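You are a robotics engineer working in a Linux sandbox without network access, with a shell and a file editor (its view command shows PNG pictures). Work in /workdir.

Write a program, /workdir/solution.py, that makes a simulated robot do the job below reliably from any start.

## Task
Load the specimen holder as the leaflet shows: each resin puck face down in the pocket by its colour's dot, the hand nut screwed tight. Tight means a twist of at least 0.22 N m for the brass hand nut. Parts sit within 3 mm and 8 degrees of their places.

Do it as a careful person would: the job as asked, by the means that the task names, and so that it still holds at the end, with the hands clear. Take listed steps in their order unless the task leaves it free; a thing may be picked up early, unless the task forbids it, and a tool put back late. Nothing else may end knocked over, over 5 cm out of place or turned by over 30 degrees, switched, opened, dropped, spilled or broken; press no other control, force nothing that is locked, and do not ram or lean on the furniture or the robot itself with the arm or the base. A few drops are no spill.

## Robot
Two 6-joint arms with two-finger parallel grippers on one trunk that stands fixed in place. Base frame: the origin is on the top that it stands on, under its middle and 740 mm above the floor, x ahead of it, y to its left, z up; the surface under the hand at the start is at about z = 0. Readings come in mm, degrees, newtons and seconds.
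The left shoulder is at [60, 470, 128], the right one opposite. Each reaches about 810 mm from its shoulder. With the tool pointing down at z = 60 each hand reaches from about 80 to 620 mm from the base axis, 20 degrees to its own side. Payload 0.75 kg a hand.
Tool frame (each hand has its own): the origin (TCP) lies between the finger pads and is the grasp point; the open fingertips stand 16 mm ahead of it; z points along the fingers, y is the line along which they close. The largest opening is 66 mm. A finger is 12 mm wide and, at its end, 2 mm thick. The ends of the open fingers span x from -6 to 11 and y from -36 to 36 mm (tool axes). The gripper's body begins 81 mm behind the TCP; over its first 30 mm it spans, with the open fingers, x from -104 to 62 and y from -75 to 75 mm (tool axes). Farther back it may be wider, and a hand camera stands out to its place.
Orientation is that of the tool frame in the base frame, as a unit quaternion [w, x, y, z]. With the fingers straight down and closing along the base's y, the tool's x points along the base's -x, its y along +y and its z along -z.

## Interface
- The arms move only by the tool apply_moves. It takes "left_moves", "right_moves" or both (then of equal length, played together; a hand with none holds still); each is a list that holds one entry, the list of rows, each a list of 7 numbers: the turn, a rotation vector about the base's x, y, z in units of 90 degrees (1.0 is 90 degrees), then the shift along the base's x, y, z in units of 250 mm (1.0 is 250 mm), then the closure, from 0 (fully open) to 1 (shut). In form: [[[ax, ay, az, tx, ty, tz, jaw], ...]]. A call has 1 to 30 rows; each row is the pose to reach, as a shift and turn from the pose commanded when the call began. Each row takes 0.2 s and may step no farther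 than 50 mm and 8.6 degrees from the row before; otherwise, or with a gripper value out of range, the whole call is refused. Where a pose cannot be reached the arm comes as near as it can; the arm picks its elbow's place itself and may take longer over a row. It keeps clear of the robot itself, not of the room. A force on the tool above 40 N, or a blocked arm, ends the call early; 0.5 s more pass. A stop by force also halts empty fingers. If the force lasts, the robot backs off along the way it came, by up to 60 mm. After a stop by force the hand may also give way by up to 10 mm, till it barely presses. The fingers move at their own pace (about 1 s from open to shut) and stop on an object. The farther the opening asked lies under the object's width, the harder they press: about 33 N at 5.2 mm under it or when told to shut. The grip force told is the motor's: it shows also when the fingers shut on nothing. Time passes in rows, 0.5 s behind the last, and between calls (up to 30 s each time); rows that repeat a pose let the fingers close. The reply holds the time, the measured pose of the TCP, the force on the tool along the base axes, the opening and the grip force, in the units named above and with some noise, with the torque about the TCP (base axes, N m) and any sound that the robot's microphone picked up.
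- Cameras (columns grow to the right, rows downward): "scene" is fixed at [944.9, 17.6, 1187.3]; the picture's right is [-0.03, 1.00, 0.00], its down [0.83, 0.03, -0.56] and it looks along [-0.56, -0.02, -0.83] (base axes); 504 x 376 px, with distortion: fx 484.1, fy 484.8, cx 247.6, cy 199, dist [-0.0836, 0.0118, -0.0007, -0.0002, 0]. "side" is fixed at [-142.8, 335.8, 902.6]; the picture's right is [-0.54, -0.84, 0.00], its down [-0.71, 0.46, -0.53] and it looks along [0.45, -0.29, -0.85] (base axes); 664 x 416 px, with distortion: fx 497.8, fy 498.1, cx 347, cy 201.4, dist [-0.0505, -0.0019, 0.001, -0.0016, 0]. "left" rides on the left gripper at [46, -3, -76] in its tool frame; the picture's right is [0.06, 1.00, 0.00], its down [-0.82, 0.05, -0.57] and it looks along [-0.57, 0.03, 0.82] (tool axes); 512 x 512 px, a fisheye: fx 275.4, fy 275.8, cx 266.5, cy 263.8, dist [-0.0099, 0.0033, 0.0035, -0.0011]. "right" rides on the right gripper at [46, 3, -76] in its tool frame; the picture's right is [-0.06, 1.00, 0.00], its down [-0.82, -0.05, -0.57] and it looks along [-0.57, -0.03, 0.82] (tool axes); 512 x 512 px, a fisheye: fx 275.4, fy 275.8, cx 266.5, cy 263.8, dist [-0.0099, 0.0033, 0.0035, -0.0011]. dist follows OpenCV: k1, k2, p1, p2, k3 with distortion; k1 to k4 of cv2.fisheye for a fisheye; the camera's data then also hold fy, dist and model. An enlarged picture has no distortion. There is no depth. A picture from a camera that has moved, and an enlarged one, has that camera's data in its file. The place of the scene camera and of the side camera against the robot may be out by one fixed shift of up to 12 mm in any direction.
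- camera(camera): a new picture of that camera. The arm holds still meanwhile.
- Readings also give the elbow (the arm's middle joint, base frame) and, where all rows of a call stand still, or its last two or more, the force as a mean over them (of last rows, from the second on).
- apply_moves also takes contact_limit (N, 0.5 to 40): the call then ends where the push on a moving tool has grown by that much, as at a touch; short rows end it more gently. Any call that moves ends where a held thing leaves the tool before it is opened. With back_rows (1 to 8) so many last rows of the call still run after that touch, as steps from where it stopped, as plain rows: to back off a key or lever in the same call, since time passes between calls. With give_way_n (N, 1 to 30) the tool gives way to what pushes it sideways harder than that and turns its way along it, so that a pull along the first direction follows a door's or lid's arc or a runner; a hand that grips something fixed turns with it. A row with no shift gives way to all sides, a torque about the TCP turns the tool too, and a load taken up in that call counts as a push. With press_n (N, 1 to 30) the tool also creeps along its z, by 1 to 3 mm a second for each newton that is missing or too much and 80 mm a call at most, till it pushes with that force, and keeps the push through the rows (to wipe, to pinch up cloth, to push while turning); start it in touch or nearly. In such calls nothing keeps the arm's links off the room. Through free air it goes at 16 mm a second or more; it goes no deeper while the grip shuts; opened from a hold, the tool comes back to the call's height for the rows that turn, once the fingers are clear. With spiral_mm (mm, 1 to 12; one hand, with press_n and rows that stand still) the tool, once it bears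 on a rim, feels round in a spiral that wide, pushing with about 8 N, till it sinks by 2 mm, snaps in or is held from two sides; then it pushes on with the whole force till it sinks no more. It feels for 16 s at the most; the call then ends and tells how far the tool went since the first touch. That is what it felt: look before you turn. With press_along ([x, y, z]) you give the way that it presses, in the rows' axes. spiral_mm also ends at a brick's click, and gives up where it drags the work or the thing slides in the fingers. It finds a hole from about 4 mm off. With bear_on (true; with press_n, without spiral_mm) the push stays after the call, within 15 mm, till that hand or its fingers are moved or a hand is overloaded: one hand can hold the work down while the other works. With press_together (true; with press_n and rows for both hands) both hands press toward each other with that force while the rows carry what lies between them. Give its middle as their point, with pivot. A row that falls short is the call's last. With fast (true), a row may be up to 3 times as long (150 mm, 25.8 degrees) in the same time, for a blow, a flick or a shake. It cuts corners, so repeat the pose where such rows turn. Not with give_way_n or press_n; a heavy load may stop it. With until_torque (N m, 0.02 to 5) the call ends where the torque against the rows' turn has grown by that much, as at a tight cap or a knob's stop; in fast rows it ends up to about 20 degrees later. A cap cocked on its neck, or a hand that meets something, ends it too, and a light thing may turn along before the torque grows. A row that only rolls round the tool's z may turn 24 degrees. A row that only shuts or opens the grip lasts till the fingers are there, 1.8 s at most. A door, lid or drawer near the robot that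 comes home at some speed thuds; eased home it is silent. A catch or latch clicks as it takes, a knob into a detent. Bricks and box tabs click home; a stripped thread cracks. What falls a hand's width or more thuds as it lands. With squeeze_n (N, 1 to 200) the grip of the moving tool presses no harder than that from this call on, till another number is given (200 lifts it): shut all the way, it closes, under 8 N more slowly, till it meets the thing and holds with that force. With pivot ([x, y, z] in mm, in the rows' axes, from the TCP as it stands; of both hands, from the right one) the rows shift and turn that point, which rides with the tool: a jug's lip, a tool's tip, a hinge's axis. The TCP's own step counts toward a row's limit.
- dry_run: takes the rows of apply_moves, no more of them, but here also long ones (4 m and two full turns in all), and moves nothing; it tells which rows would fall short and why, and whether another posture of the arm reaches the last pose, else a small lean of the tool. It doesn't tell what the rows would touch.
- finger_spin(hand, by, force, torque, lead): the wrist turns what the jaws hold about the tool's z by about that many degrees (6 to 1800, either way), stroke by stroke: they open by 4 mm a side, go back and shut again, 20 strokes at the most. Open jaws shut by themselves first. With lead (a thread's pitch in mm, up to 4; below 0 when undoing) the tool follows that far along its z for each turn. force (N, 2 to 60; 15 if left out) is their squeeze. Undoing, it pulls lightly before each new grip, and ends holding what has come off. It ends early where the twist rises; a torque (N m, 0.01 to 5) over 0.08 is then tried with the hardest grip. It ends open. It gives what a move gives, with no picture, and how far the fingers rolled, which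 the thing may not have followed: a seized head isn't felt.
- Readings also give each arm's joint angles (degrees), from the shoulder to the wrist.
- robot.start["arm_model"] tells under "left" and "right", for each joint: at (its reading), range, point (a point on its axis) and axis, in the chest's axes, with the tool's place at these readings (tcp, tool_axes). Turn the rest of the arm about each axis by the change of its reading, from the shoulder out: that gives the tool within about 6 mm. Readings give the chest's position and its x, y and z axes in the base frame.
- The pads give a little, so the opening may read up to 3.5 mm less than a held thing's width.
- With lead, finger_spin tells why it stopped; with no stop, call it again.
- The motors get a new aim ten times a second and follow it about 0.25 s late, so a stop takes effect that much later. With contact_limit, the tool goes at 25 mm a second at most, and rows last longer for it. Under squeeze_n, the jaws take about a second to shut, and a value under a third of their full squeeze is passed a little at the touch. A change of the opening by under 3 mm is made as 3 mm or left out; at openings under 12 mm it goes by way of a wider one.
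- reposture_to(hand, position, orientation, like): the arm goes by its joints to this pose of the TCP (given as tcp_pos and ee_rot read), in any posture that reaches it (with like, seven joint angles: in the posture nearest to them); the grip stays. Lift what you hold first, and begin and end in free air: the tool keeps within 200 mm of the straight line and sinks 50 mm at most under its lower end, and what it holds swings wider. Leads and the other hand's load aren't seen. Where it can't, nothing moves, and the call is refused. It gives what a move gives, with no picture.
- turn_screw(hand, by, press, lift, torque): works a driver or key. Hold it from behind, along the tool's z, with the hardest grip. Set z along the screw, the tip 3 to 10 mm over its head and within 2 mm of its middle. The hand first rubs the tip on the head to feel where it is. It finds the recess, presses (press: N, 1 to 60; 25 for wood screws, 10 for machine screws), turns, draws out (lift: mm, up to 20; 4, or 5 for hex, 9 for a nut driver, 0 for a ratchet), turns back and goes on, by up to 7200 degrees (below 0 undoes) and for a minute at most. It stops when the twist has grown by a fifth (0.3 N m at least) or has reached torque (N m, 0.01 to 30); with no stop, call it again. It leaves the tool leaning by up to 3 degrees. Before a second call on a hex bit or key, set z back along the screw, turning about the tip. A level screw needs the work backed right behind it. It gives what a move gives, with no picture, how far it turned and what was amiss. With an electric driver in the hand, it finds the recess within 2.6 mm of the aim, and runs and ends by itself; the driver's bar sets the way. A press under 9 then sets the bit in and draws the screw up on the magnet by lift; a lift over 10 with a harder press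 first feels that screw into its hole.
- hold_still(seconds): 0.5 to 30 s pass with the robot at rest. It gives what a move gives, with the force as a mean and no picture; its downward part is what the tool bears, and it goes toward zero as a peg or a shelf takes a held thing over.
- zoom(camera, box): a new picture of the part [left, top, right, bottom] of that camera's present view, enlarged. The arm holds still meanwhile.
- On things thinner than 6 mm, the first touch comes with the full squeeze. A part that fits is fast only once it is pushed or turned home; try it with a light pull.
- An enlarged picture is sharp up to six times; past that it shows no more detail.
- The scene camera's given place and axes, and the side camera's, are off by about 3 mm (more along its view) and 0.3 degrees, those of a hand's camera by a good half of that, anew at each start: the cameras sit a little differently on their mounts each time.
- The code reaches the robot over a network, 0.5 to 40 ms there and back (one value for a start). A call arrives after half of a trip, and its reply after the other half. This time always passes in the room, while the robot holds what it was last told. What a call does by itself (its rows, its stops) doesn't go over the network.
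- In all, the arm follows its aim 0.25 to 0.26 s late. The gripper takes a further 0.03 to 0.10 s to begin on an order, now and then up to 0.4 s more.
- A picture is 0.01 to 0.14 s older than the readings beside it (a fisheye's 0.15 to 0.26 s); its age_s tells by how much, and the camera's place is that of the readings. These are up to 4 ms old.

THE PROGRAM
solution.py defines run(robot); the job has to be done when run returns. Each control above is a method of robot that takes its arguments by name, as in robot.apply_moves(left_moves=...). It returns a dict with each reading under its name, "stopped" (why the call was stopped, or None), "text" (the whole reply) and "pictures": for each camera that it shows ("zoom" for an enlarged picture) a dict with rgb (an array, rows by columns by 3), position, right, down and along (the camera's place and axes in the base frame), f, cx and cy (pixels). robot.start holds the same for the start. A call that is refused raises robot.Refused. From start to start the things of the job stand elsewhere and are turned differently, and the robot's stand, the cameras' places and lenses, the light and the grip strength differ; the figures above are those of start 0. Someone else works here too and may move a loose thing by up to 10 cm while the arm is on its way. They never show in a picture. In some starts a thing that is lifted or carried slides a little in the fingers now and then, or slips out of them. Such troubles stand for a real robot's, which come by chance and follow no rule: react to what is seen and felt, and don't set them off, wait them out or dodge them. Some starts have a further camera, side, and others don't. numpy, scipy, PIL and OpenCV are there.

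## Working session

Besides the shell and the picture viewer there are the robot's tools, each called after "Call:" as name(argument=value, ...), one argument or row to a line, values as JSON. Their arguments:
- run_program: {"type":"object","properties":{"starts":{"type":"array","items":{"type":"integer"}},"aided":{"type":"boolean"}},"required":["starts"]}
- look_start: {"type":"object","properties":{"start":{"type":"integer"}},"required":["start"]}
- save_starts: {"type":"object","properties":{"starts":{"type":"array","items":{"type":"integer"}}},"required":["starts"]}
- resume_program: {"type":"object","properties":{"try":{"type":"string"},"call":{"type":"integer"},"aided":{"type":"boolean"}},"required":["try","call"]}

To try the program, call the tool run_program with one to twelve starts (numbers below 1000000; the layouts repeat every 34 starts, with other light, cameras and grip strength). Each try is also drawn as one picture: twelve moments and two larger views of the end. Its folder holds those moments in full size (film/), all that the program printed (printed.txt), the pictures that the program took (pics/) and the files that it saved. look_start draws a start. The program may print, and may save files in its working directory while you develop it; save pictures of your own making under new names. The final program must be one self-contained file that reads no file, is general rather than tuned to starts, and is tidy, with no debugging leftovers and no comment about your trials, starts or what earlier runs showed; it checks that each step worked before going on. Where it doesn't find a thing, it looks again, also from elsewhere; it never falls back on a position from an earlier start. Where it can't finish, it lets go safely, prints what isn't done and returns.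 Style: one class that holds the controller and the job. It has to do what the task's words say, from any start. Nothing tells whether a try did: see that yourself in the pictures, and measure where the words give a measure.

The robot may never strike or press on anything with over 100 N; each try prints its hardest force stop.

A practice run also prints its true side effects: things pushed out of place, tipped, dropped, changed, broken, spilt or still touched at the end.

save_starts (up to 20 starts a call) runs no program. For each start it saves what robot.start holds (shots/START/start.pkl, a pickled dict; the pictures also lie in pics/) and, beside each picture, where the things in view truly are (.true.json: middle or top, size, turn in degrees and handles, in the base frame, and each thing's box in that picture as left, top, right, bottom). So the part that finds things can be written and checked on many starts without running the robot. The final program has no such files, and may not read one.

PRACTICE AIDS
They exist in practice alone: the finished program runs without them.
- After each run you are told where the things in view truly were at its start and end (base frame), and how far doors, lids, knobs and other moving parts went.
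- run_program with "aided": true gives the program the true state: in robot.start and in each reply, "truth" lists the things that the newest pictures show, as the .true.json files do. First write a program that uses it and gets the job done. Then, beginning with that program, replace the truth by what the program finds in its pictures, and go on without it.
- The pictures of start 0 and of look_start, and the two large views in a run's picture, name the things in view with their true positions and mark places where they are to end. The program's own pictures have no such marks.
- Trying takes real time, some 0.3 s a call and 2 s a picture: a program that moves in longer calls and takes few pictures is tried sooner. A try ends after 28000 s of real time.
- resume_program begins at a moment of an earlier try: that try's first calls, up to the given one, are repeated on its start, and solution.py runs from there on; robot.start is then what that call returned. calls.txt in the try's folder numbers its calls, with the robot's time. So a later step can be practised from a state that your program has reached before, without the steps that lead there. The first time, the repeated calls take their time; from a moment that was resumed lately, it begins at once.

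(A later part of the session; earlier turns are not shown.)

Call:
run_program(
  starts=[69,70,71,74,76,77,78,89,91,92,96,101],
)

```text
start 69: the program ran to its end; ended at 1217 s after 827 calls; force stops 0; side effects: none; picture: runs/024_start69/film.png
truly, at the start (base frame, mm): levelling plate middle [305.0, -10.0, 38.0], turned -90.0 degrees; silver pocket disc middle [379.0, 191.0, 30.0], turned 3.0 degrees; brass drive pin middle [356.0, 343.0, 20.0], turned 32.0 degrees; brass drive pin middle [375.0, 312.0, 29.0], turned -90.0 degrees; brass drive pin middle [320.0, 312.0, 29.0], turned -90.0 degrees; red resin puck middle [243.0, -256.0, 30.0], turned -97.0 degrees; yellow resin puck middle [243.0, 157.0, 30.0], turned -90.0 degrees; green resin puck middle [209.0, 353.0, 12.0], turned 77.0 degrees; blue resin puck middle [257.0, -115.0, 15.0], turned -6.0 degrees; black resin puck middle [251.0, 244.0, 30.0], turned -45.0 degrees; white resin puck middle [236.0, -344.0, 30.0], turned 30.0 degrees; blue pressure plate middle [375.0, -245.0, 28.0], turned -97.0 degrees; brass hand nut middle [330.0, -389.0, 17.0], turned -36.0 degrees; beige specimen holder board middle [334.0, -268.0, 9.0], turned -97.0 degrees; grey specimen holder board middle [335.0, 225.0, 9.0], turned -90.0 degrees; specimen holder leaflet middle [600.0, 4.0, 133.0], turned -90.0 degrees
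truly, at the end (base frame, mm): levelling plate middle [305.0, -10.0, 38.0], turned -90.0 degrees; silver pocket disc middle [305.0, -11.0, 24.0], turned -90.0 degrees; brass drive pin middle [337.0, 45.0, 33.0], turned -5.0 degrees; brass drive pin middle [337.0, -66.0, 33.0], turned -118.0 degrees; brass drive pin middle [241.0, -10.0, 33.0], turned -142.0 degrees; red resin puck middle [305.0, -63.0, 24.0], turned -84.0 degrees; yellow resin puck middle [350.0, -37.0, 24.0], turned -82.0 degrees; green resin puck middle [351.0, 15.0, 24.0], turned 96.0 degrees; blue resin puck middle [306.0, 41.0, 24.0], turned 1.0 degrees; black resin puck middle [260.0, 15.0, 24.0], turned -61.0 degrees; white resin puck middle [260.0, -36.0, 24.0], turned 55.0 degrees; blue pressure plate middle [305.0, -10.0, 46.0], turned -90.0 degrees; brass hand nut middle [305.0, -10.0, 64.0], turned 56.0 degrees; beige specimen holder board middle [334.0, -268.0, 9.0], turned -97.0 degrees; grey specimen holder board middle [335.0, 225.0, 9.0], turned -90.0 degrees; yellow polishing cloth middle [100.0, -733.0, 19.0], its own corners [[45.0, -735.0, 1.0], [100.0, -815.0, 1.0], [151.0, -812.0, 5.0], [89.0, -594.0, 1.0]], 27% lying open
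plate: the right hand stopped: INJECTED drop at [308.3  -9.7 126.4]
The holder is loaded and the nut is tight.

start 70: the program ran to its end; ended at 1316 s after 879 calls; force stops 0; side effects: none; picture: runs/024_start70/film.png
truly, at the start (base frame, mm): levelling plate middle [291.0, -52.0, 38.0], turned -90.0 degrees; silver pocket disc middle [373.0, 151.0, 30.0], turned -90.0 degrees; brass drive pin middle [430.0, 262.0, 29.0], turned -90.0 degrees; brass drive pin middle [375.0, 262.0, 29.0], turned -90.0 degrees; brass drive pin middle [318.0, 294.0, 20.0], turned -143.0 degrees; red resin puck middle [232.0, -309.0, 30.0], turned 101.0 degrees; yellow resin puck middle [243.0, 107.0, 30.0], turned -90.0 degrees; green resin puck middle [182.0, 293.0, 12.0], turned -161.0 degrees; blue resin puck middle [248.0, -254.0, 30.0], turned -94.0 degrees; black resin puck middle [243.0, 175.0, 30.0], turned -90.0 degrees; white resin puck middle [248.0, -416.0, 30.0], turned 83.0 degrees; blue pressure plate middle [374.0, -303.0, 28.0], turned -94.0 degrees; brass hand nut middle [352.0, -423.0, 26.0], turned 130.0 degrees; grey specimen holder board middle [335.0, 175.0, 9.0], turned -90.0 degrees; beige specimen holder board middle [334.0, -328.0, 9.0], turned -94.0 degrees; specimen holder leaflet middle [583.0, -60.0, 133.0], turned -90.0 degrees
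truly, at the end (base frame, mm): levelling plate middle [291.0, -52.0, 38.0], turned -90.0 degrees; silver pocket disc middle [291.0, -52.0, 24.0], turned -90.0 degrees; brass drive pin middle [227.0, -52.0, 33.0], turned 173.0 degrees; brass drive pin middle [322.0, -107.0, 33.0], turned -132.0 degrees; brass drive pin middle [324.0, 3.0, 33.0], turned -175.0 degrees; red resin puck middle [291.0, -104.0, 24.0], turned 126.0 degrees; yellow resin puck middle [336.0, -79.0, 24.0], turned -93.0 degrees; green resin puck middle [336.0, -26.0, 24.0], turned 103.0 degrees; blue resin puck middle [291.0, 0.0, 24.0], turned -83.0 degrees; black resin puck middle [246.0, -26.0, 24.0], turned -108.0 degrees; white resin puck middle [246.0, -77.0, 24.0], turned 135.0 degrees; blue pressure plate middle [291.0, -52.0, 46.0], turned -91.0 degrees; brass hand nut middle [291.0, -52.0, 64.0], turned 150.0 degrees; beige specimen holder board middle [335.0, -328.0, 9.0], turned -94.0 degrees; grey specimen holder board middle [335.0, 175.0, 9.0], turned -90.0 degrees; yellow polishing cloth middle [100.0, -783.0, 19.0], its own corners [[45.0, -785.0, 1.0], [100.0, -865.0, 1.0], [151.0, -862.0, 5.0], [89.0, -644.0, 1.0]], 27% lying open
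second pin: the left hand stopped: INJECTED drop at [357.6  55.  133.6]
plate: the right hand stopped: INJECTED drop at [305.2 -61.4 125.8]
nut: neither hand can get at it
The holder is loaded and the nut is tight.

start 71: the program ran to its end; ended at 1132 s after 794 calls; force stops 0; side effects: none; picture: runs/024_start71/film.png
truly, at the start (base frame, mm): levelling plate middle [286.0, -26.0, 38.0], turned -86.0 degrees; silver pocket disc middle [385.0, 182.0, 30.0], turned -90.0 degrees; brass drive pin middle [441.0, 294.0, 29.0], turned -90.0 degrees; brass drive pin middle [386.0, 293.0, 29.0], turned -90.0 degrees; brass drive pin middle [331.0, 293.0, 29.0], turned -90.0 degrees; red resin puck middle [242.0, -262.0, 30.0], turned -87.0 degrees; yellow resin puck middle [269.0, 122.0, 30.0], turned 52.0 degrees; green resin puck middle [159.0, 300.0, 12.0], turned -134.0 degrees; blue resin puck middle [238.0, -195.0, 30.0], turned -87.0 degrees; black resin puck middle [247.0, 190.0, 30.0], turned 94.0 degrees; white resin puck middle [246.0, -330.0, 30.0], turned -87.0 degrees; blue pressure plate middle [370.0, -227.0, 28.0], turned -87.0 degrees; brass hand nut middle [358.0, -346.0, 26.0], turned -22.0 degrees; grey specimen holder board middle [346.0, 206.0, 9.0], turned -90.0 degrees; beige specimen holder board middle [333.0, -257.0, 9.0], turned -87.0 degrees; specimen holder leaflet middle [591.0, -15.0, 133.0], turned -91.0 degrees
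truly, at the end (base frame, mm): levelling plate middle [286.0, -26.0, 38.0], turned -86.0 degrees; silver pocket disc middle [286.0, -27.0, 24.0], turned -86.0 degrees; brass drive pin middle [222.0, -31.0, 33.0], turned 164.0 degrees; brass drive pin middle [313.0, 31.0, 33.0], turned -126.0 degrees; brass drive pin middle [322.0, -79.0, 33.0], turned -116.0 degrees; red resin puck middle [289.0, -78.0, 24.0], turned -80.0 degrees; yellow resin puck middle [332.0, -50.0, 24.0], turned 61.0 degrees; green resin puck middle [329.0, 3.0, 24.0], turned 167.0 degrees; blue resin puck middle [282.0, 25.0, 24.0], turned -87.0 degrees; black resin puck middle [239.0, -4.0, 24.0], turned 85.0 degrees; white resin puck middle [243.0, -56.0, 24.0], turned -62.0 degrees; blue pressure plate middle [286.0, -27.0, 46.0], turned -86.0 degrees; brass hand nut middle [286.0, -26.0, 64.0], turned -23.0 degrees; beige specimen holder board middle [333.0, -257.0, 9.0], turned -87.0 degrees; grey specimen holder board middle [346.0, 206.0, 9.0], turned -90.0 degrees; yellow polishing cloth middle [100.0, -733.0, 19.0], its own corners [[45.0, -735.0, 1.0], [100.0, -815.0, 1.0], [151.0, -812.0, 5.0], [89.0, -594.0, 1.0]], 27% lying open
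plate: the right hand stopped: INJECTED drop at [288.7 -22.  125. ]
The holder is loaded and the nut is tight.

start 74: the program ran to its end; ended at 1607 s after 1022 calls; force stops 0; side effects: none; picture: runs/024_start74/film.png
truly, at the start (base frame, mm): levelling plate middle [307.0, -29.0, 38.0], turned -88.0 degrees; silver pocket disc middle [354.0, 171.0, 30.0], turned -89.0 degrees; brass drive pin middle [410.0, 301.0, 29.0], turned -83.0 degrees; brass drive pin middle [434.0, 345.0, 20.0], turned 179.0 degrees; brass drive pin middle [288.0, 335.0, 6.0], turned 7.0 degrees; red resin puck middle [246.0, -249.0, 30.0], turned -92.0 degrees; yellow resin puck middle [244.0, 124.0, 30.0], turned -83.0 degrees; green resin puck middle [233.0, 363.0, 12.0], turned -49.0 degrees; blue resin puck middle [249.0, -181.0, 30.0], turned -92.0 degrees; black resin puck middle [235.0, 192.0, 30.0], turned -83.0 degrees; white resin puck middle [237.0, -322.0, 30.0], turned -83.0 degrees; blue pressure plate middle [377.0, -226.0, 28.0], turned -92.0 degrees; brass hand nut middle [358.0, -374.0, 17.0], turned -169.0 degrees; grey specimen holder board middle [327.0, 203.0, 9.0], turned -83.0 degrees; beige specimen holder board middle [338.0, -252.0, 9.0], turned -92.0 degrees; specimen holder leaflet middle [587.0, 1.0, 133.0], turned -92.0 degrees
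truly, at the end (base frame, mm): levelling plate middle [307.0, -29.0, 38.0], turned -88.0 degrees; silver pocket disc middle [307.0, -29.0, 24.0], turned -88.0 degrees; brass drive pin middle [243.0, -31.0, 33.0], turned -96.0 degrees; brass drive pin middle [337.0, 28.0, 33.0], turned 133.0 degrees; brass drive pin middle [341.0, -82.0, 33.0], turned -174.0 degrees; red resin puck middle [309.0, -80.0, 24.0], turned -54.0 degrees; yellow resin puck middle [353.0, -52.0, 24.0], turned -83.0 degrees; green resin puck middle [351.0, -1.0, 24.0], turned -78.0 degrees; blue resin puck middle [305.0, 24.0, 24.0], turned -91.0 degrees; black resin puck middle [261.0, -4.0, 24.0], turned -81.0 degrees; white resin puck middle [263.0, -56.0, 24.0], turned -67.0 degrees; blue pressure plate middle [308.0, -29.0, 46.0], turned -88.0 degrees; brass hand nut middle [307.0, -29.0, 64.0], turned -60.0 degrees; beige specimen holder board middle [338.0, -252.0, 9.0], turned -92.0 degrees; grey specimen holder board middle [327.0, 203.0, 9.0], turned -83.0 degrees; yellow polishing cloth middle [100.0, -733.0, 19.0], its own corners [[45.0, -735.0, 1.0], [100.0, -815.0, 1.0], [151.0, -812.0, 5.0], [89.0, -594.0, 1.0]], 27% lying open
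disc: it is no longer where it was
red puck: it slipped out of the fingers
second pin: the left hand stopped: INJECTED drop at [360.8  98.6 128.4]
second pin: the left hand stopped: stopped in row 8 (left hand): the held thing left the tool; the commanded pose is now the measured one
plate: the right hand stopped: INJECTED drop at [310.9 -19.6 124.3]
The holder is loaded and the nut is tight.

start 76: the program ran to its end; ended at 1434 s after 909 calls; force stops 0; side effects: none; picture: runs/024_start76/film.png
truly, at the start (base frame, mm): levelling plate middle [352.0, -6.0, 38.0], turned -162.0 degrees; silver pocket disc middle [373.0, 201.0, 30.0], turned -90.0 degrees; brass drive pin middle [430.0, 312.0, 29.0], turned -90.0 degrees; brass drive pin middle [385.0, 343.0, 20.0], turned -122.0 degrees; brass drive pin middle [320.0, 312.0, 29.0], turned -90.0 degrees; red resin puck middle [239.0, -259.0, 30.0], turned -88.0 degrees; yellow resin puck middle [243.0, 157.0, 30.0], turned -90.0 degrees; green resin puck middle [161.0, 254.0, 12.0], turned 172.0 degrees; blue resin puck middle [248.0, -167.0, 30.0], turned -154.0 degrees; black resin puck middle [243.0, 225.0, 30.0], turned -90.0 degrees; white resin puck middle [264.0, -339.0, 30.0], turned 15.0 degrees; blue pressure plate middle [367.0, -226.0, 28.0], turned -88.0 degrees; brass hand nut middle [366.0, -362.0, 26.0], turned 117.0 degrees; grey specimen holder board middle [335.0, 225.0, 9.0], turned -90.0 degrees; specimen holder leaflet middle [597.0, 12.0, 133.0], turned -92.0 degrees; beige specimen holder board middle [331.0, -255.0, 9.0], turned -88.0 degrees
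truly, at the end (base frame, mm): levelling plate middle [352.0, -6.0, 38.0], turned -163.0 degrees; silver pocket disc middle [352.0, -6.0, 24.0], turned -162.0 degrees; brass drive pin middle [309.0, -54.0, 33.0], turned -117.0 degrees; brass drive pin middle [333.0, 55.0, 33.0], turned -159.0 degrees; brass drive pin middle [414.0, -20.0, 33.0], turned -166.0 degrees; red resin puck middle [303.0, -22.0, 24.0], turned -70.0 degrees; yellow resin puck middle [340.0, -57.0, 24.0], turned -97.0 degrees; green resin puck middle [390.0, -42.0, 24.0], turned -107.0 degrees; blue resin puck middle [402.0, 10.0, 24.0], turned -172.0 degrees; black resin puck middle [364.0, 44.0, 24.0], turned -104.0 degrees; white resin puck middle [314.0, 29.0, 24.0], turned 50.0 degrees; blue pressure plate middle [352.0, -7.0, 46.0], turned -43.0 degrees; brass hand nut middle [352.0, -6.0, 64.0], turned -133.0 degrees; beige specimen holder board middle [331.0, -255.0, 9.0], turned -88.0 degrees; grey specimen holder board middle [335.0, 225.0, 9.0], turned -90.0 degrees; yellow polishing cloth middle [100.0, -733.0, 19.0], its own corners [[45.0, -735.0, 1.0], [100.0, -815.0, 1.0], [151.0, -812.0, 5.0], [89.0, -594.0, 1.0]], 27% lying open
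disc: the left hand stopped: stopped in row 7 (left hand): the held thing left the tool; the commanded pose is now the measured one
disc: the left hand stopped: stopped in row 8 (left hand): the held thing left the tool; the commanded pose is now the measured one
third pin: the left hand stopped: INJECTED drop at [410.6 110.5 145.2]
third pin: it is no longer where it was
plate: the right hand stopped: INJECTED drop at [352.3  -2.  125.3]
The holder is loaded and the nut is tight.

start 77: the program ran to its end; ended at 1101 s after 744 calls; force stops 0; side effects: none; picture: runs/024_start77/film.png
truly, at the start (base frame, mm): levelling plate middle [253.0, -1.0, 38.0], turned -3.0 degrees; silver pocket disc middle [379.0, 183.0, 30.0], turned -2.0 degrees; brass drive pin middle [387.0, 343.0, 20.0], turned 120.0 degrees; brass drive pin middle [375.0, 312.0, 29.0], turned -90.0 degrees; brass drive pin middle [320.0, 312.0, 29.0], turned -90.0 degrees; red resin puck middle [264.0, -265.0, 30.0], turned -164.0 degrees; yellow resin puck middle [237.0, 136.0, 30.0], turned -111.0 degrees; green resin puck middle [222.0, 319.0, 30.0], turned -59.0 degrees; blue resin puck middle [243.0, -199.0, 30.0], turned -90.0 degrees; black resin puck middle [237.0, 217.0, 30.0], turned -4.0 degrees; white resin puck middle [242.0, -335.0, 30.0], turned -90.0 degrees; blue pressure plate middle [372.0, -240.0, 28.0], turned -90.0 degrees; brass hand nut middle [366.0, -398.0, 17.0], turned -156.0 degrees; specimen holder leaflet middle [587.0, -19.0, 133.0], turned -92.0 degrees; grey specimen holder board middle [335.0, 225.0, 9.0], turned -90.0 degrees; beige specimen holder board middle [334.0, -268.0, 9.0], turned -90.0 degrees
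truly, at the end (base frame, mm): levelling plate middle [253.0, -1.0, 38.0], turned -3.0 degrees; silver pocket disc middle [253.0, -1.0, 24.0], turned -3.0 degrees; brass drive pin middle [310.0, 28.0, 33.0], turned 149.0 degrees; brass drive pin middle [250.0, -65.0, 33.0], turned -134.0 degrees; brass drive pin middle [199.0, 34.0, 33.0], turned 176.0 degrees; red resin puck middle [305.0, -4.0, 24.0], turned -156.0 degrees; yellow resin puck middle [282.0, 42.0, 24.0], turned -126.0 degrees; green resin puck middle [230.0, 45.0, 24.0], turned -81.0 degrees; blue resin puck middle [201.0, 1.0, 24.0], turned 8.0 degrees; black resin puck middle [225.0, -45.0, 24.0], turned -58.0 degrees; white resin puck middle [277.0, -48.0, 24.0], turned -49.0 degrees; blue pressure plate middle [253.0, -1.0, 46.0], turned -3.0 degrees; brass hand nut middle [253.0, -1.0, 64.0], turned 103.0 degrees; beige specimen holder board middle [334.0, -268.0, 9.0], turned -90.0 degrees; grey specimen holder board middle [335.0, 225.0, 9.0], turned -90.0 degrees; yellow polishing cloth middle [100.0, -733.0, 19.0], its own corners [[45.0, -735.0, 1.0], [100.0, -815.0, 1.0], [151.0, -812.0, 5.0], [89.0, -594.0, 1.0]], 27% lying open
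plate: the right hand stopped: INJECTED drop at [ 334.3 -101.3  120.8]
The holder is loaded and the nut is tight.

start 78: the program ran to its end; ended at 773 s after 532 calls; force stops 0; side effects: sh pin0 is still touched; picture: runs/024_start78/film.png
truly, at the start (base frame, mm): levelling plate middle [315.0, -55.0, 38.0], turned -88.0 degrees; silver pocket disc middle [373.0, 151.0, 30.0], turned -90.0 degrees; brass drive pin middle [430.0, 262.0, 29.0], turned -90.0 degrees; brass drive pin middle [424.0, 315.0, 20.0], turned -102.0 degrees; brass drive pin middle [284.0, 317.0, 6.0], turned -180.0 degrees; red resin puck middle [241.0, -289.0, 30.0], turned -178.0 degrees; yellow resin puck middle [243.0, 107.0, 30.0], turned -90.0 degrees; green resin puck middle [193.0, 294.0, 12.0], turned 88.0 degrees; blue resin puck middle [257.0, -176.0, 15.0], turned -1.0 degrees; black resin puck middle [243.0, 175.0, 30.0], turned -90.0 degrees; white resin puck middle [239.0, -372.0, 30.0], turned -89.0 degrees; blue pressure plate middle [369.0, -274.0, 28.0], turned -89.0 degrees; brass hand nut middle [435.0, -404.0, 26.0], turned -7.0 degrees; grey specimen holder board middle [335.0, 175.0, 9.0], turned -90.0 degrees; specimen holder leaflet middle [581.0, -128.0, 133.0], turned -88.0 degrees; beige specimen holder board middle [331.0, -303.0, 9.0], turned -89.0 degrees
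truly, at the end (base frame, mm): levelling plate middle [315.0, -55.0, 38.0], turned -88.0 degrees; silver pocket disc middle [314.0, -55.0, 24.0], turned -88.0 degrees; brass drive pin middle [380.0, 46.0, 104.0], turned 151.0 degrees; brass drive pin middle [424.0, 315.0, 20.0], turned -102.0 degrees; brass drive pin middle [250.0, -57.0, 33.0], turned -63.0 degrees; red resin puck middle [317.0, -107.0, 24.0], turned -158.0 degrees; yellow resin puck middle [361.0, -79.0, 24.0], turned -47.0 degrees; green resin puck middle [358.0, -27.0, 24.0], turned -149.0 degrees; blue resin puck middle [313.0, -3.0, 24.0], turned 40.0 degrees; black resin puck middle [268.0, -31.0, 24.0], turned -98.0 degrees; white resin puck middle [271.0, -83.0, 24.0], turned -52.0 degrees; blue pressure plate middle [369.0, -274.0, 28.0], turned -89.0 degrees; brass hand nut middle [435.0, -404.0, 26.0], turned -7.0 degrees; grey specimen holder board middle [335.0, 175.0, 9.0], turned -90.0 degrees; specimen holder leaflet middle [581.0, -128.0, 133.0], turned -88.0 degrees; beige specimen holder board middle [331.0, -303.0, 9.0], turned -89.0 degrees
second pin: the left hand stopped: INJECTED drop at [348.5   7.4 132.2]
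second pin: the hand cannot set it down
second pin: the hand cannot bring it over its place
second pin: the hand cannot bring it over its place
second pin: the hand cannot bring it over its place
second pin: the hand cannot bring it over its place
second pin: the hand cannot bring it over its place
second pin: the hand cannot bring it over its place
second pin: the hand cannot bring it over its place
second pin: the hand cannot bring it over its place
Not done: first pin, second pin, plate, nut

start 89: the program ran to its end; ended at 1377 s after 888 calls; force stops 0; side effects: none; picture: runs/024_start89/film.png
truly, at the start (base frame, mm): levelling plate middle [262.0, -15.0, 38.0], turned -76.0 degrees; silver pocket disc middle [373.0, 201.0, 30.0], turned -90.0 degrees; brass drive pin middle [320.0, 344.0, 20.0], turned -149.0 degrees; brass drive pin middle [274.0, 343.0, 20.0], turned -12.0 degrees; brass drive pin middle [320.0, 312.0, 29.0], turned -90.0 degrees; red resin puck middle [238.0, -221.0, 30.0], turned -177.0 degrees; yellow resin puck middle [243.0, 157.0, 30.0], turned -90.0 degrees; green resin puck middle [224.0, 357.0, 12.0], turned 75.0 degrees; blue resin puck middle [262.0, -164.0, 30.0], turned 118.0 degrees; black resin puck middle [243.0, 225.0, 30.0], turned -90.0 degrees; white resin puck middle [258.0, -346.0, 30.0], turned -23.0 degrees; blue pressure plate middle [379.0, -237.0, 28.0], turned -97.0 degrees; brass hand nut middle [392.0, -388.0, 17.0], turned 58.0 degrees; grey specimen holder board middle [335.0, 225.0, 9.0], turned -90.0 degrees; beige specimen holder board middle [337.0, -260.0, 9.0], turned -97.0 degrees; specimen holder leaflet middle [589.0, 23.0, 133.0], turned -90.0 degrees
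truly, at the end (base frame, mm): levelling plate middle [262.0, -15.0, 38.0], turned -76.0 degrees; silver pocket disc middle [262.0, -15.0, 24.0], turned -76.0 degrees; brass drive pin middle [200.0, -30.0, 33.0], turned 101.0 degrees; brass drive pin middle [280.0, 46.0, 33.0], turned -5.0 degrees; brass drive pin middle [306.0, -61.0, 33.0], turned -131.0 degrees; red resin puck middle [275.0, -65.0, 24.0], turned -166.0 degrees; yellow resin puck middle [312.0, -30.0, 24.0], turned -76.0 degrees; green resin puck middle [300.0, 21.0, 24.0], turned 39.0 degrees; blue resin puck middle [250.0, 35.0, 24.0], turned 172.0 degrees; black resin puck middle [212.0, 0.0, 24.0], turned 160.0 degrees; white resin puck middle [225.0, -51.0, 24.0], turned 1.0 degrees; blue pressure plate middle [262.0, -15.0, 46.0], turned -76.0 degrees; brass hand nut middle [262.0, -15.0, 64.0], turned -149.0 degrees; beige specimen holder board middle [338.0, -260.0, 9.0], turned -97.0 degrees; grey specimen holder board middle [335.0, 225.0, 9.0], turned -90.0 degrees; yellow polishing cloth middle [100.0, -733.0, 19.0], its own corners [[45.0, -735.0, 1.0], [100.0, -815.0, 1.0], [151.0, -812.0, 5.0], [89.0, -594.0, 1.0]], 27% lying open
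third pin: the left hand stopped: INJECTED drop at [284.   47.7 126.8]
plate: the right hand stopped: INJECTED drop at [268.8  -9.7 124.6]
nut: the right hand stopped: stopped in row 8 (right hand): the held thing left the tool; the commanded pose is now the measured one
The holder is loaded and the nut is tight.

start 91: the program ran to its end; ended at 1226 s after 811 calls; force stops 0; side effects: none; picture: runs/024_start91/film.png
truly, at the start (base frame, mm): levelling plate middle [288.0, -8.0, 38.0], turned -85.0 degrees; silver pocket disc middle [373.0, 201.0, 30.0], turned -90.0 degrees; brass drive pin middle [430.0, 312.0, 29.0], turned -90.0 degrees; brass drive pin middle [447.0, 344.0, 20.0], turned -115.0 degrees; brass drive pin middle [320.0, 312.0, 29.0], turned -90.0 degrees; red resin puck middle [255.0, -319.0, 30.0], turned -129.0 degrees; yellow resin puck middle [243.0, 157.0, 30.0], turned -90.0 degrees; green resin puck middle [156.0, 316.0, 12.0], turned -3.0 degrees; blue resin puck middle [222.0, -180.0, 30.0], turned -133.0 degrees; black resin puck middle [243.0, 225.0, 30.0], turned -90.0 degrees; white resin puck middle [258.0, -374.0, 30.0], turned 150.0 degrees; blue pressure plate middle [364.0, -248.0, 28.0], turned -86.0 degrees; brass hand nut middle [389.0, -394.0, 17.0], turned 13.0 degrees; grey specimen holder board middle [335.0, 225.0, 9.0], turned -90.0 degrees; beige specimen holder board middle [328.0, -278.0, 9.0], turned -86.0 degrees; specimen holder leaflet middle [577.0, -7.0, 133.0], turned -89.0 degrees
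truly, at the end (base frame, mm): levelling plate middle [288.0, -8.0, 38.0], turned -85.0 degrees; silver pocket disc middle [289.0, -9.0, 24.0], turned -85.0 degrees; brass drive pin middle [225.0, -14.0, 33.0], turned 163.0 degrees; brass drive pin middle [316.0, 49.0, 33.0], turned -87.0 degrees; brass drive pin middle [325.0, -61.0, 33.0], turned -141.0 degrees; red resin puck middle [293.0, -61.0, 24.0], turned -107.0 degrees; yellow resin puck middle [336.0, -31.0, 24.0], turned -87.0 degrees; green resin puck middle [331.0, 20.0, 24.0], turned 63.0 degrees; blue resin puck middle [284.0, 43.0, 24.0], turned -130.0 degrees; black resin puck middle [242.0, 13.0, 24.0], turned -112.0 degrees; white resin puck middle [246.0, -39.0, 24.0], turned -176.0 degrees; blue pressure plate middle [289.0, -8.0, 46.0], turned -86.0 degrees; brass hand nut middle [288.0, -8.0, 64.0], turned 121.0 degrees; beige specimen holder board middle [328.0, -278.0, 9.0], turned -86.0 degrees; grey specimen holder board middle [335.0, 225.0, 9.0], turned -90.0 degrees; yellow polishing cloth middle [101.0, -733.0, 19.0], its own corners [[45.0, -735.0, 1.0], [100.0, -815.0, 1.0], [151.0, -812.0, 5.0], [90.0, -594.0, 1.0]], 27% lying open
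third pin: the left hand stopped: INJECTED drop at [369.4  86.3 147.5]
plate: the right hand stopped: INJECTED drop at [284.   -4.9 125.1]
The holder is loaded and the nut is tight.

start 92: the program ran to its end; ended at 1513 s after 971 calls; force stops 0; side effects: none; picture: runs/024_start92/film.png
truly, at the start (base frame, mm): levelling plate middle [309.0, -70.0, 38.0], turned -83.0 degrees; silver pocket disc middle [379.0, 160.0, 30.0], turned -87.0 degrees; brass drive pin middle [430.0, 274.0, 29.0], turned -87.0 degrees; brass drive pin middle [464.0, 279.0, 29.0], turned 142.0 degrees; brass drive pin middle [320.0, 268.0, 29.0], turned -87.0 degrees; red resin puck middle [257.0, -289.0, 30.0], turned -91.0 degrees; yellow resin puck middle [251.0, 109.0, 30.0], turned -87.0 degrees; green resin puck middle [162.0, 203.0, 12.0], turned -35.0 degrees; blue resin puck middle [258.0, -221.0, 30.0], turned -91.0 degrees; black resin puck middle [266.0, 159.0, 30.0], turned -87.0 degrees; white resin puck middle [242.0, -380.0, 30.0], turned -85.0 degrees; blue pressure plate middle [387.0, -263.0, 28.0], turned -91.0 degrees; brass hand nut middle [412.0, -389.0, 26.0], turned 91.0 degrees; grey specimen holder board middle [339.0, 182.0, 9.0], turned -87.0 degrees; beige specimen holder board middle [349.0, -291.0, 9.0], turned -91.0 degrees; specimen holder leaflet middle [593.0, -44.0, 133.0], turned -89.0 degrees
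truly, at the end (base frame, mm): levelling plate middle [212.0, -73.0, 38.0], turned -85.0 degrees; silver pocket disc middle [212.0, -73.0, 24.0], turned -85.0 degrees; brass drive pin middle [238.0, -14.0, 33.0], turned -136.0 degrees; brass drive pin middle [148.0, -79.0, 33.0], turned 145.0 degrees; brass drive pin middle [249.0, -125.0, 33.0], turned -135.0 degrees; red resin puck middle [217.0, -124.0, 24.0], turned -65.0 degrees; yellow resin puck middle [259.0, -95.0, 24.0], turned -116.0 degrees; green resin puck middle [254.0, -42.0, 24.0], turned -52.0 degrees; blue resin puck middle [207.0, -21.0, 24.0], turned -17.0 degrees; black resin puck middle [164.0, -50.0, 24.0], turned 155.0 degrees; white resin puck middle [169.0, -103.0, 24.0], turned -108.0 degrees; blue pressure plate middle [212.0, -73.0, 46.0], turned -85.0 degrees; brass hand nut middle [212.0, -73.0, 64.0], turned 124.0 degrees; beige specimen holder board middle [349.0, -291.0, 9.0], turned -91.0 degrees; grey specimen holder board middle [339.0, 182.0, 9.0], turned -87.0 degrees; yellow polishing cloth middle [100.0, -783.0, 19.0], its own corners [[45.0, -785.0, 1.0], [100.0, -865.0, 1.0], [151.0, -862.0, 5.0], [89.0, -644.0, 1.0]], 27% lying open
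disc: the hand cannot bring it over its place
disc: the hand cannot bring it over its place
third pin: it does not sit in the fingers as it should
third pin: it does not sit in the fingers as it should
first pin: the left hand stopped: INJECTED drop at [339.9  20.  144.9]
plate: the right hand stopped: INJECTED drop at [226.6 -79.5 129.2]
The holder is loaded and the nut is tight.

start 96: the program ran to its end; ended at 1239 s after 856 calls; force stops 0; side effects: none; picture: runs/024_start96/film.png
truly, at the start (base frame, mm): levelling plate middle [355.0, -1.0, 38.0], turned 15.0 degrees; silver pocket disc middle [373.0, 201.0, 30.0], turned -90.0 degrees; brass drive pin middle [412.0, 363.0, 6.0], turned -175.0 degrees; brass drive pin middle [375.0, 312.0, 29.0], turned -90.0 degrees; brass drive pin middle [298.0, 344.0, 20.0], turned 48.0 degrees; red resin puck middle [253.0, -263.0, 30.0], turned -87.0 degrees; yellow resin puck middle [243.0, 157.0, 30.0], turned -90.0 degrees; green resin puck middle [154.0, 263.0, 12.0], turned 143.0 degrees; blue resin puck middle [252.0, -177.0, 30.0], turned 176.0 degrees; black resin puck middle [243.0, 225.0, 30.0], turned -90.0 degrees; white resin puck middle [255.0, -360.0, 30.0], turned -91.0 degrees; blue pressure plate middle [381.0, -227.0, 28.0], turned -87.0 degrees; brass hand nut middle [394.0, -378.0, 18.0], turned 4.0 degrees; grey specimen holder board middle [335.0, 225.0, 9.0], turned -90.0 degrees; beige specimen holder board middle [345.0, -258.0, 9.0], turned -87.0 degrees; specimen holder leaflet middle [590.0, -10.0, 133.0], turned -90.0 degrees
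truly, at the end (base frame, mm): levelling plate middle [355.0, -1.0, 38.0], turned 15.0 degrees; silver pocket disc middle [355.0, -1.0, 24.0], turned 15.0 degrees; brass drive pin middle [400.0, 44.0, 33.0], turned 132.0 degrees; brass drive pin middle [372.0, -63.0, 33.0], turned -146.0 degrees; brass drive pin middle [293.0, 15.0, 33.0], turned 72.0 degrees; red resin puck middle [405.0, 12.0, 24.0], turned -102.0 degrees; yellow resin puck middle [369.0, 49.0, 24.0], turned -96.0 degrees; green resin puck middle [318.0, 35.0, 24.0], turned 137.0 degrees; blue resin puck middle [304.0, -15.0, 24.0], turned 179.0 degrees; black resin puck middle [341.0, -51.0, 24.0], turned -120.0 degrees; white resin puck middle [392.0, -38.0, 24.0], turned -66.0 degrees; blue pressure plate middle [355.0, -1.0, 46.0], turned -105.0 degrees; brass hand nut middle [355.0, -1.0, 64.0], turned -95.0 degrees; beige specimen holder board middle [345.0, -258.0, 9.0], turned -87.0 degrees; grey specimen holder board middle [335.0, 225.0, 9.0], turned -90.0 degrees; yellow polishing cloth middle [100.0, -733.0, 19.0], its own corners [[45.0, -735.0, 1.0], [100.0, -815.0, 1.0], [151.0, -812.0, 5.0], [89.0, -594.0, 1.0]], 27% lying open
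plate: the right hand stopped: INJECTED drop at [367.5   0.6 124.3]
The holder is loaded and the nut is tight.

start 101: the program ran to its end; ended at 1735 s after 1018 calls; force stops 0; side effects: none; picture: runs/024_start101/film.png
truly, at the start (base frame, mm): levelling plate middle [275.0, -10.0, 38.0], turned -180.0 degrees; silver pocket disc middle [373.0, 201.0, 30.0], turned -90.0 degrees; brass drive pin middle [455.0, 366.0, 6.0], turned -1.0 degrees; brass drive pin middle [309.0, 339.0, 29.0], turned 113.0 degrees; brass drive pin middle [320.0, 312.0, 29.0], turned -90.0 degrees; red resin puck middle [239.0, -239.0, 30.0], turned -88.0 degrees; yellow resin puck middle [254.0, 120.0, 30.0], turned -1.0 degrees; green resin puck middle [187.0, 286.0, 12.0], turned 180.0 degrees; blue resin puck middle [250.0, -181.0, 30.0], turned -157.0 degrees; black resin puck middle [255.0, 204.0, 30.0], turned -180.0 degrees; white resin puck middle [218.0, -332.0, 30.0], turned -164.0 degrees; blue pressure plate middle [368.0, -206.0, 28.0], turned -88.0 degrees; brass hand nut middle [495.0, -336.0, 8.0], turned 11.0 degrees; grey specimen holder board middle [335.0, 225.0, 9.0], turned -90.0 degrees; beige specimen holder board middle [331.0, -235.0, 9.0], turned -88.0 degrees; specimen holder leaflet middle [583.0, 117.0, 133.0], turned -89.0 degrees
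truly, at the end (base frame, mm): levelling plate middle [275.0, -10.0, 38.0], turned -180.0 degrees; silver pocket disc middle [275.0, -11.0, 24.0], turned -180.0 degrees; brass drive pin middle [463.0, 348.0, 6.0], turned 16.0 degrees; brass drive pin middle [275.0, 53.0, 33.0], turned -112.0 degrees; brass drive pin middle [331.0, -42.0, 33.0], turned -116.0 degrees; red resin puck middle [224.0, -10.0, 24.0], turned 0.0 degrees; yellow resin puck middle [250.0, -56.0, 24.0], turned -48.0 degrees; green resin puck middle [301.0, -55.0, 24.0], turned 107.0 degrees; blue resin puck middle [327.0, -11.0, 24.0], turned -175.0 degrees; black resin puck middle [302.0, 34.0, 24.0], turned 158.0 degrees; white resin puck middle [250.0, 35.0, 24.0], turned -117.0 degrees; blue pressure plate middle [368.0, -206.0, 28.0], turned -88.0 degrees; brass hand nut middle [495.0, -336.0, 8.0], turned 11.0 degrees; beige specimen holder board middle [331.0, -235.0, 9.0], turned -88.0 degrees; grey specimen holder board middle [335.0, 225.0, 9.0], turned -90.0 degrees; yellow polishing cloth middle [100.0, -733.0, 19.0], its own corners [[45.0, -735.0, 1.0], [100.0, -815.0, 1.0], [151.0, -812.0, 5.0], [89.0, -594.0, 1.0]], 27% lying open
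third pin: the left hand stopped: stopped in row 8 (left hand): the held thing left the tool; the commanded pose is now the measured one
first pin: the fingers did not get down beside it
first pin: the fingers did not get down beside it
first pin: the fingers did not get down beside it
first pin: the fingers did not get down beside it
first pin: the fingers did not get down beside it
first pin: the fingers did not get down beside it
first pin: the fingers did not get down beside it
first pin: the fingers did not get down beside it
first pin: neither hand can get at it
first pin: the fingers did not get down beside it
Not done: first pin, plate, nut
```

```bash
cd /workdir; grep -n "first pin" -A0 runs/024_start101/dbg.txt | head -5; awk '/work_on first pin/{f=1} f' runs/024_start101/dbg.txt | grep -v "^.*track" | head -70 | cut -c1-170; echo; awk '/INJECTED/{f=1} f' runs/024_start78/dbg.txt | head -40 | cut -c1-170
```

```text
1:drops {'plate': 15, 'first pin': 17}
--
9:[37 t67 cpu24] find first pin n16 m0.79 q0.79 [302.8 341.9  32.4] T0 
--
128:[411 t604 cpu44] find first pin n16 m0.78 q0.78 [458.6 346.7   5.4] T96 
[411 t604 cpu47] == work_on first pin
[417 t625 cpu48] find first pin n3 m0.88 q0.88 [-0.2 -0.2  1.1] T90 
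[417 t625 cpu50] plan left rest [437.8 398.7  20.2] cost 69.8 (3.9 64.1) lean 35(+35) 35(+35) open 19.0 30.0
[419 t633 cpu50] refit first pin q0.95 sh1.00 [ 0.9 -0.6  0.3] [-0.2  0.2 -0. ] T90.0
[430 t644 cpu50] lower () {'entry': 15} n10 end 12.0 [ -0.5  -0.4 -12.2   0.3  -0.5  -0.5]
[430 t644 cpu50] SETBACK first pin the fingers did not get down beside it
[462 t708 cpu54] == work_on third pin
[468 t722 cpu55] find third pin n3 m0.80 q0.80 [-0.3  0.1 -0. ] T91 
[468 t722 cpu55] plan left final cost 14.0 (3.4 2.6) lean 41(-41) 50(+50) open 30.0 30.0
[471 t736 cpu55] refit third pin q0.86 sh1.00 [ 0.8  0.8 -0.9] [ 0.2  0.  -0. ] T90.6
[485 t748 cpu55] lower () {'entry': 15} n13 end 2.3 [ 0.4 -0.3 -2.6 -0.  -0.3 -0.7]
[486 t750 cpu55] shut 10.8 24.7
[490 t761 cpu55] held third pin q0.87 [ 0.3  1.8 -0.6] [-0.3  0.1 -0. ] T0.3 
[497 t768 cpu55] lower () {} n7 end -0.1 [ 0.5  0.2  0.1 -0.1  0.2 -0.1]
[498 t768 cpu55] held third pin q0.91 [-0.   0.7  0.4] [-0.4 -0.4 -0. ] T0.3 
[505 t773 cpu56] lower (9,) {'guided': True} n8 end 0.9 [-0.2 -0.  -0.9 -0.  -0.3 -0.3]
[509 t778 cpu56] refit third pin q0.94 sh0.68 [-0.5 -1.1 -1.1] [ 0.2 -0.1 -0. ] T0.3
[509 t778 cpu56] in place third pin -1.1
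[509 t778 cpu56] == work_on first pin
[515 t794 cpu56] find first pin n3 m0.89 q0.89 [-1.   0.7 -0.2] T90 
[515 t794 cpu58] plan left rest [437.8 398.7  20.2] cost 69.7 (3.8 64.1) lean 35(+35) 35(+35) open 19.0 30.0
[518 t806 cpu58] refit first pin q0.95 sh1.00 [ 1.  -0.5  0.3] [-0.1  0.2 -0. ] T90.0
[529 t816 cpu58] lower () {'entry': 15} n10 end 12.0 [ -0.5   0.1 -12.1   0.7  -0.   -0.3]
[529 t816 cpu58] SETBACK first pin the fingers did not get down beside it
[561 t880 cpu63] == work_on second pin
[565 t890 cpu64] find second pin n2 m0.97 q0.97 [ 0.9 -0.5  0.7] T0 
[565 t890 cpu64] plan left final cost 1.0 (0.2 0.3) lean 15(+15) 15(+15) open 30.0 19.0
[567 t894 cpu64] refit second pin q0.93 sh0.88 [ 0.7 -0.2  0.4] [0.1 0.1 0. ] T0.3
[579 t905 cpu64] lower () {'entry': 15} n11 end 0.9 [-0.4 -0.7 -0.9  0.   0.1 -0. ]
[580 t906 cpu64] shut 10.8 24.6
[583 t912 cpu64] held second pin q0.92 [ 0.5 -0.2  0.5] [ 0.  -1.4  0. ] T1.4 
[589 t918 cpu64] lower () {} n6 end 1.0 [-0.2  1.  -1.  -0.2 -0.3 -0.2]
[590 t918 cpu64] held second pin q0.90 [-0.   0.4  0.2] [-0.1 -0.4  0. ] T0.3 
[601 t927 cpu64] lower (9,) {'guided': True} n12 end 1.3 [ 0.3  0.4 -1.4  0.1  0.2  0.3]
[605 t932 cpu65] refit second pin q0.96 sh0.80 [ 1.  -2.7 -0.8] [ 2.2  1.1 -0. ] T2.5
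[605 t932 cpu65] in place second pin -0.8
[605 t932 cpu65] == work_on first pin
[611 t946 cpu65] find first pin n3 m0.88 q0.88 [-0.8  0.9  0. ] T90 
[611 t946 cpu68] plan left rest [436.4 393.7  17.4] cost 68.0 (3.2 63.0) lean 29(-24) 25(-25) open 19.0 30.0
[614 t962 cpu68] refit first pin q0.83 sh1.00 [-0.7  0.1 -0.5] [ 0.2 -0.  -0. ] T89.6
[626 t973 cpu68] lower () {'entry': 15} n11 end 9.4 [-0.6  0.3 -9.6  0.7  0.  -0.3]
[626 t973 cpu68] SETBACK first pin the fingers did not get down beside it
[662 t1042 cpu73] == work_on first pin
[668 t1058 cpu74] find first pin n3 m0.87 q0.87 [ 0.4 -0.4  0.1] T90 
[668 t1058 cpu76] plan left rest [437.8 398.7  20.2] cost 69.7 (3.8 64.1) lean 35(+35) 35(+35) open 19.0 30.0
[670 t1066 cpu76] refit first pin q0.96 sh1.00 [ 0.3 -0.4 -0.1] [-0.3  0.2 -0. ] T90.0
[681 t1076 cpu76] lower () {'entry': 15} n10 end 12.4 [ -0.5  -0.1 -12.4   0.5  -0.3  -0.6]
[681 t1076 cpu76] SETBACK first pin the fingers did not get down beside it
[713 t1140 cpu80] == work_on first pin
[719 t1155 cpu81] find first pin n3 m0.87 q0.87 [-0.4  0.3  0.1] T90 
[719 t1155 cpu83] plan left rest [437.8 398.7  20.2] cost 69.8 (3.9 64.1) lean 35(+35) 35(+35) open 19.0 30.0
[721 t1164 cpu83] refit first pin q0.92 sh1.00 [ 1.  -0.7  0.4] [-0.1  0.2 -0. ] T89.8
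[732 t1174 cpu83] lower () {'entry': 15} n10 end 12.0 [  0.3  -0.1 -12.1   0.2  -0.6  -0.8]
[732 t1174 cpu83] SETBACK first pin the fingers did not get down beside it
[764 t1238 cpu88] == work_on first pin
[770 t1254 cpu88] find first pin n3 m0.87 q0.87 [-0.8  0.6 -0.8] T90 
[770 t1254 cpu91] plan left rest [437.8 398.7  20.2] cost 70.0 (4.1 64.1) lean 35(+35) 35(+35) open 19.0 30.0
[772 t1263 cpu91] refit first pin q0.95 sh1.00 [ 0.7 -0.6  0.6] [-0.2  0.2 -0. ] T89.9
[783 t1273 cpu91] lower () {'entry': 15} n10 end 12.3 [  0.5  -0.3 -12.3   0.5  -0.5  -0.8]
[783 t1273 cpu91] SETBACK first pin the fingers did not get down beside it
[819 t1343 cpu96] == work_on first pin
[825 t1359 cpu96] find first pin n3 m0.87 q0.87 [-0.7  0.4 -0.2] T90 
[825 t1359 cpu99] plan left rest [437.8 398.7  20.2] cost 70.0 (4.0 64.2) lean 35(+35) 35(+35) open 19.0 30.0
[827 t1367 cpu99] refit first pin q0.93 sh1.00 [ 0.7 -0.2  0.2] [-0.1  0.1 -0. ] T90.1
[839 t1378 cpu99] lower () {'entry': 15} n11 end 12.8 [  0.5   0.3 -12.8   0.4  -0.2  -0.6]
[839 t1378 cpu99] SETBACK first pin the fingers did not get down beside it
[871 t1442 cpu103] == work_on first pin
[877 t1458 cpu104] find first pin n3 m0.85 q0.85 [-0.9  0.2  0. ] T90 
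[877 t1458 cpu107] plan left rest [437.8 398.7  20.2] cost 69.8 (3.9 64.1) lean 35(+35) 35(+35) open 19.0 30.0
[879 t1467 cpu107] refit first pin q0.94 sh1.00 [ 0.9 -0.2  0.1] [-0.2  0.2 -0. ] T89.9

[472 t650 cpu57] STOPPED apply_moves INJECTED drop at [348.5   7.4 132.2]
[473 t650 cpu57] SETBACK second pin the left hand stopped: INJECTED drop at [348.5   7.4 132.2]
[509 t718 cpu59] track disc True q0.74 sh4.76 [ 2.6  0.9 -1.7  0.1  0.  -0.3]
[509 t718 cpu59] track plate True q0.81 sh8.11 [ 0.2 -0.1 -0.4 -0.1 -0.   0.1]
[509 t718 cpu71] find nut n16 m0.52 q0.67 [ 442.4 -401.3   25.8] T31 
[509 t718 cpu77] find second pin n16 m0.63 q0.63 [384.   56.9  12. ] T73 
[509 t718 cpu77] == work_on second pin
[515 t750 cpu77] find second pin n3 m0.79 q0.79 [-0.2 -2.4 -1.1] T110 
[515 t750 cpu79] plan left rest [281.3 157.7  39. ] cost 78.1 (3.6 72.7) lean 15(-6) 15(+15) open 19.0 19.0
[517 t756 cpu80] refit second pin q0.87 sh1.00 [ 0.4  0.5 -0.8] [-0.2 -0.   0. ] T110.3
[529 t767 cpu80] lower () {'entry': 15} n11 end 0.4 [ 0.   2.6 -0.4  0.2  0.2 -0.1]
[530 t768 cpu80] shut 10.8 24.4
[531 t770 cpu81] SETBACK second pin the hand cannot set it down
[532 t773 cpu81] == work_on second pin
[532 t773 cpu81] SETBACK second pin the hand cannot bring it over its place
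[532 t773 cpu82] SETBACK in recover the hand cannot set it down
[532 t773 cpu82] == work_on second pin
[532 t773 cpu82] SETBACK second pin the hand cannot bring it over its place
[532 t773 cpu83] SETBACK in recover the hand cannot set it down
[532 t773 cpu83] == work_on second pin
[532 t773 cpu83] SETBACK second pin the hand cannot bring it over its place
[532 t773 cpu84] SETBACK in recover the hand cannot set it down
[532 t773 cpu84] == work_on second pin
[532 t773 cpu84] SETBACK second pin the hand cannot bring it over its place
[532 t773 cpu85] SETBACK in recover the hand cannot set it down
[532 t773 cpu85] == work_on second pin
[532 t773 cpu85] SETBACK second pin the hand cannot bring it over its place
[532 t773 cpu86] SETBACK in recover the hand cannot set it down
[532 t773 cpu86] == work_on second pin
[532 t773 cpu86] SETBACK second pin the hand cannot bring it over its place
[532 t773 cpu87] SETBACK in recover the hand cannot set it down
[532 t773 cpu87] == work_on second pin
[532 t773 cpu87] SETBACK second pin the hand cannot bring it over its place
[532 t773 cpu88] SETBACK in recover the hand cannot set it down
[532 t773 cpu88] == work_on second pin
[532 t773 cpu88] SETBACK second pin the hand cannot bring it over its place
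[532 t773 cpu89] SETBACK in recover the hand cannot set it down
[532 t773 cpu90] END ['first pin', 'second pin', 'plate', 'nut']
```

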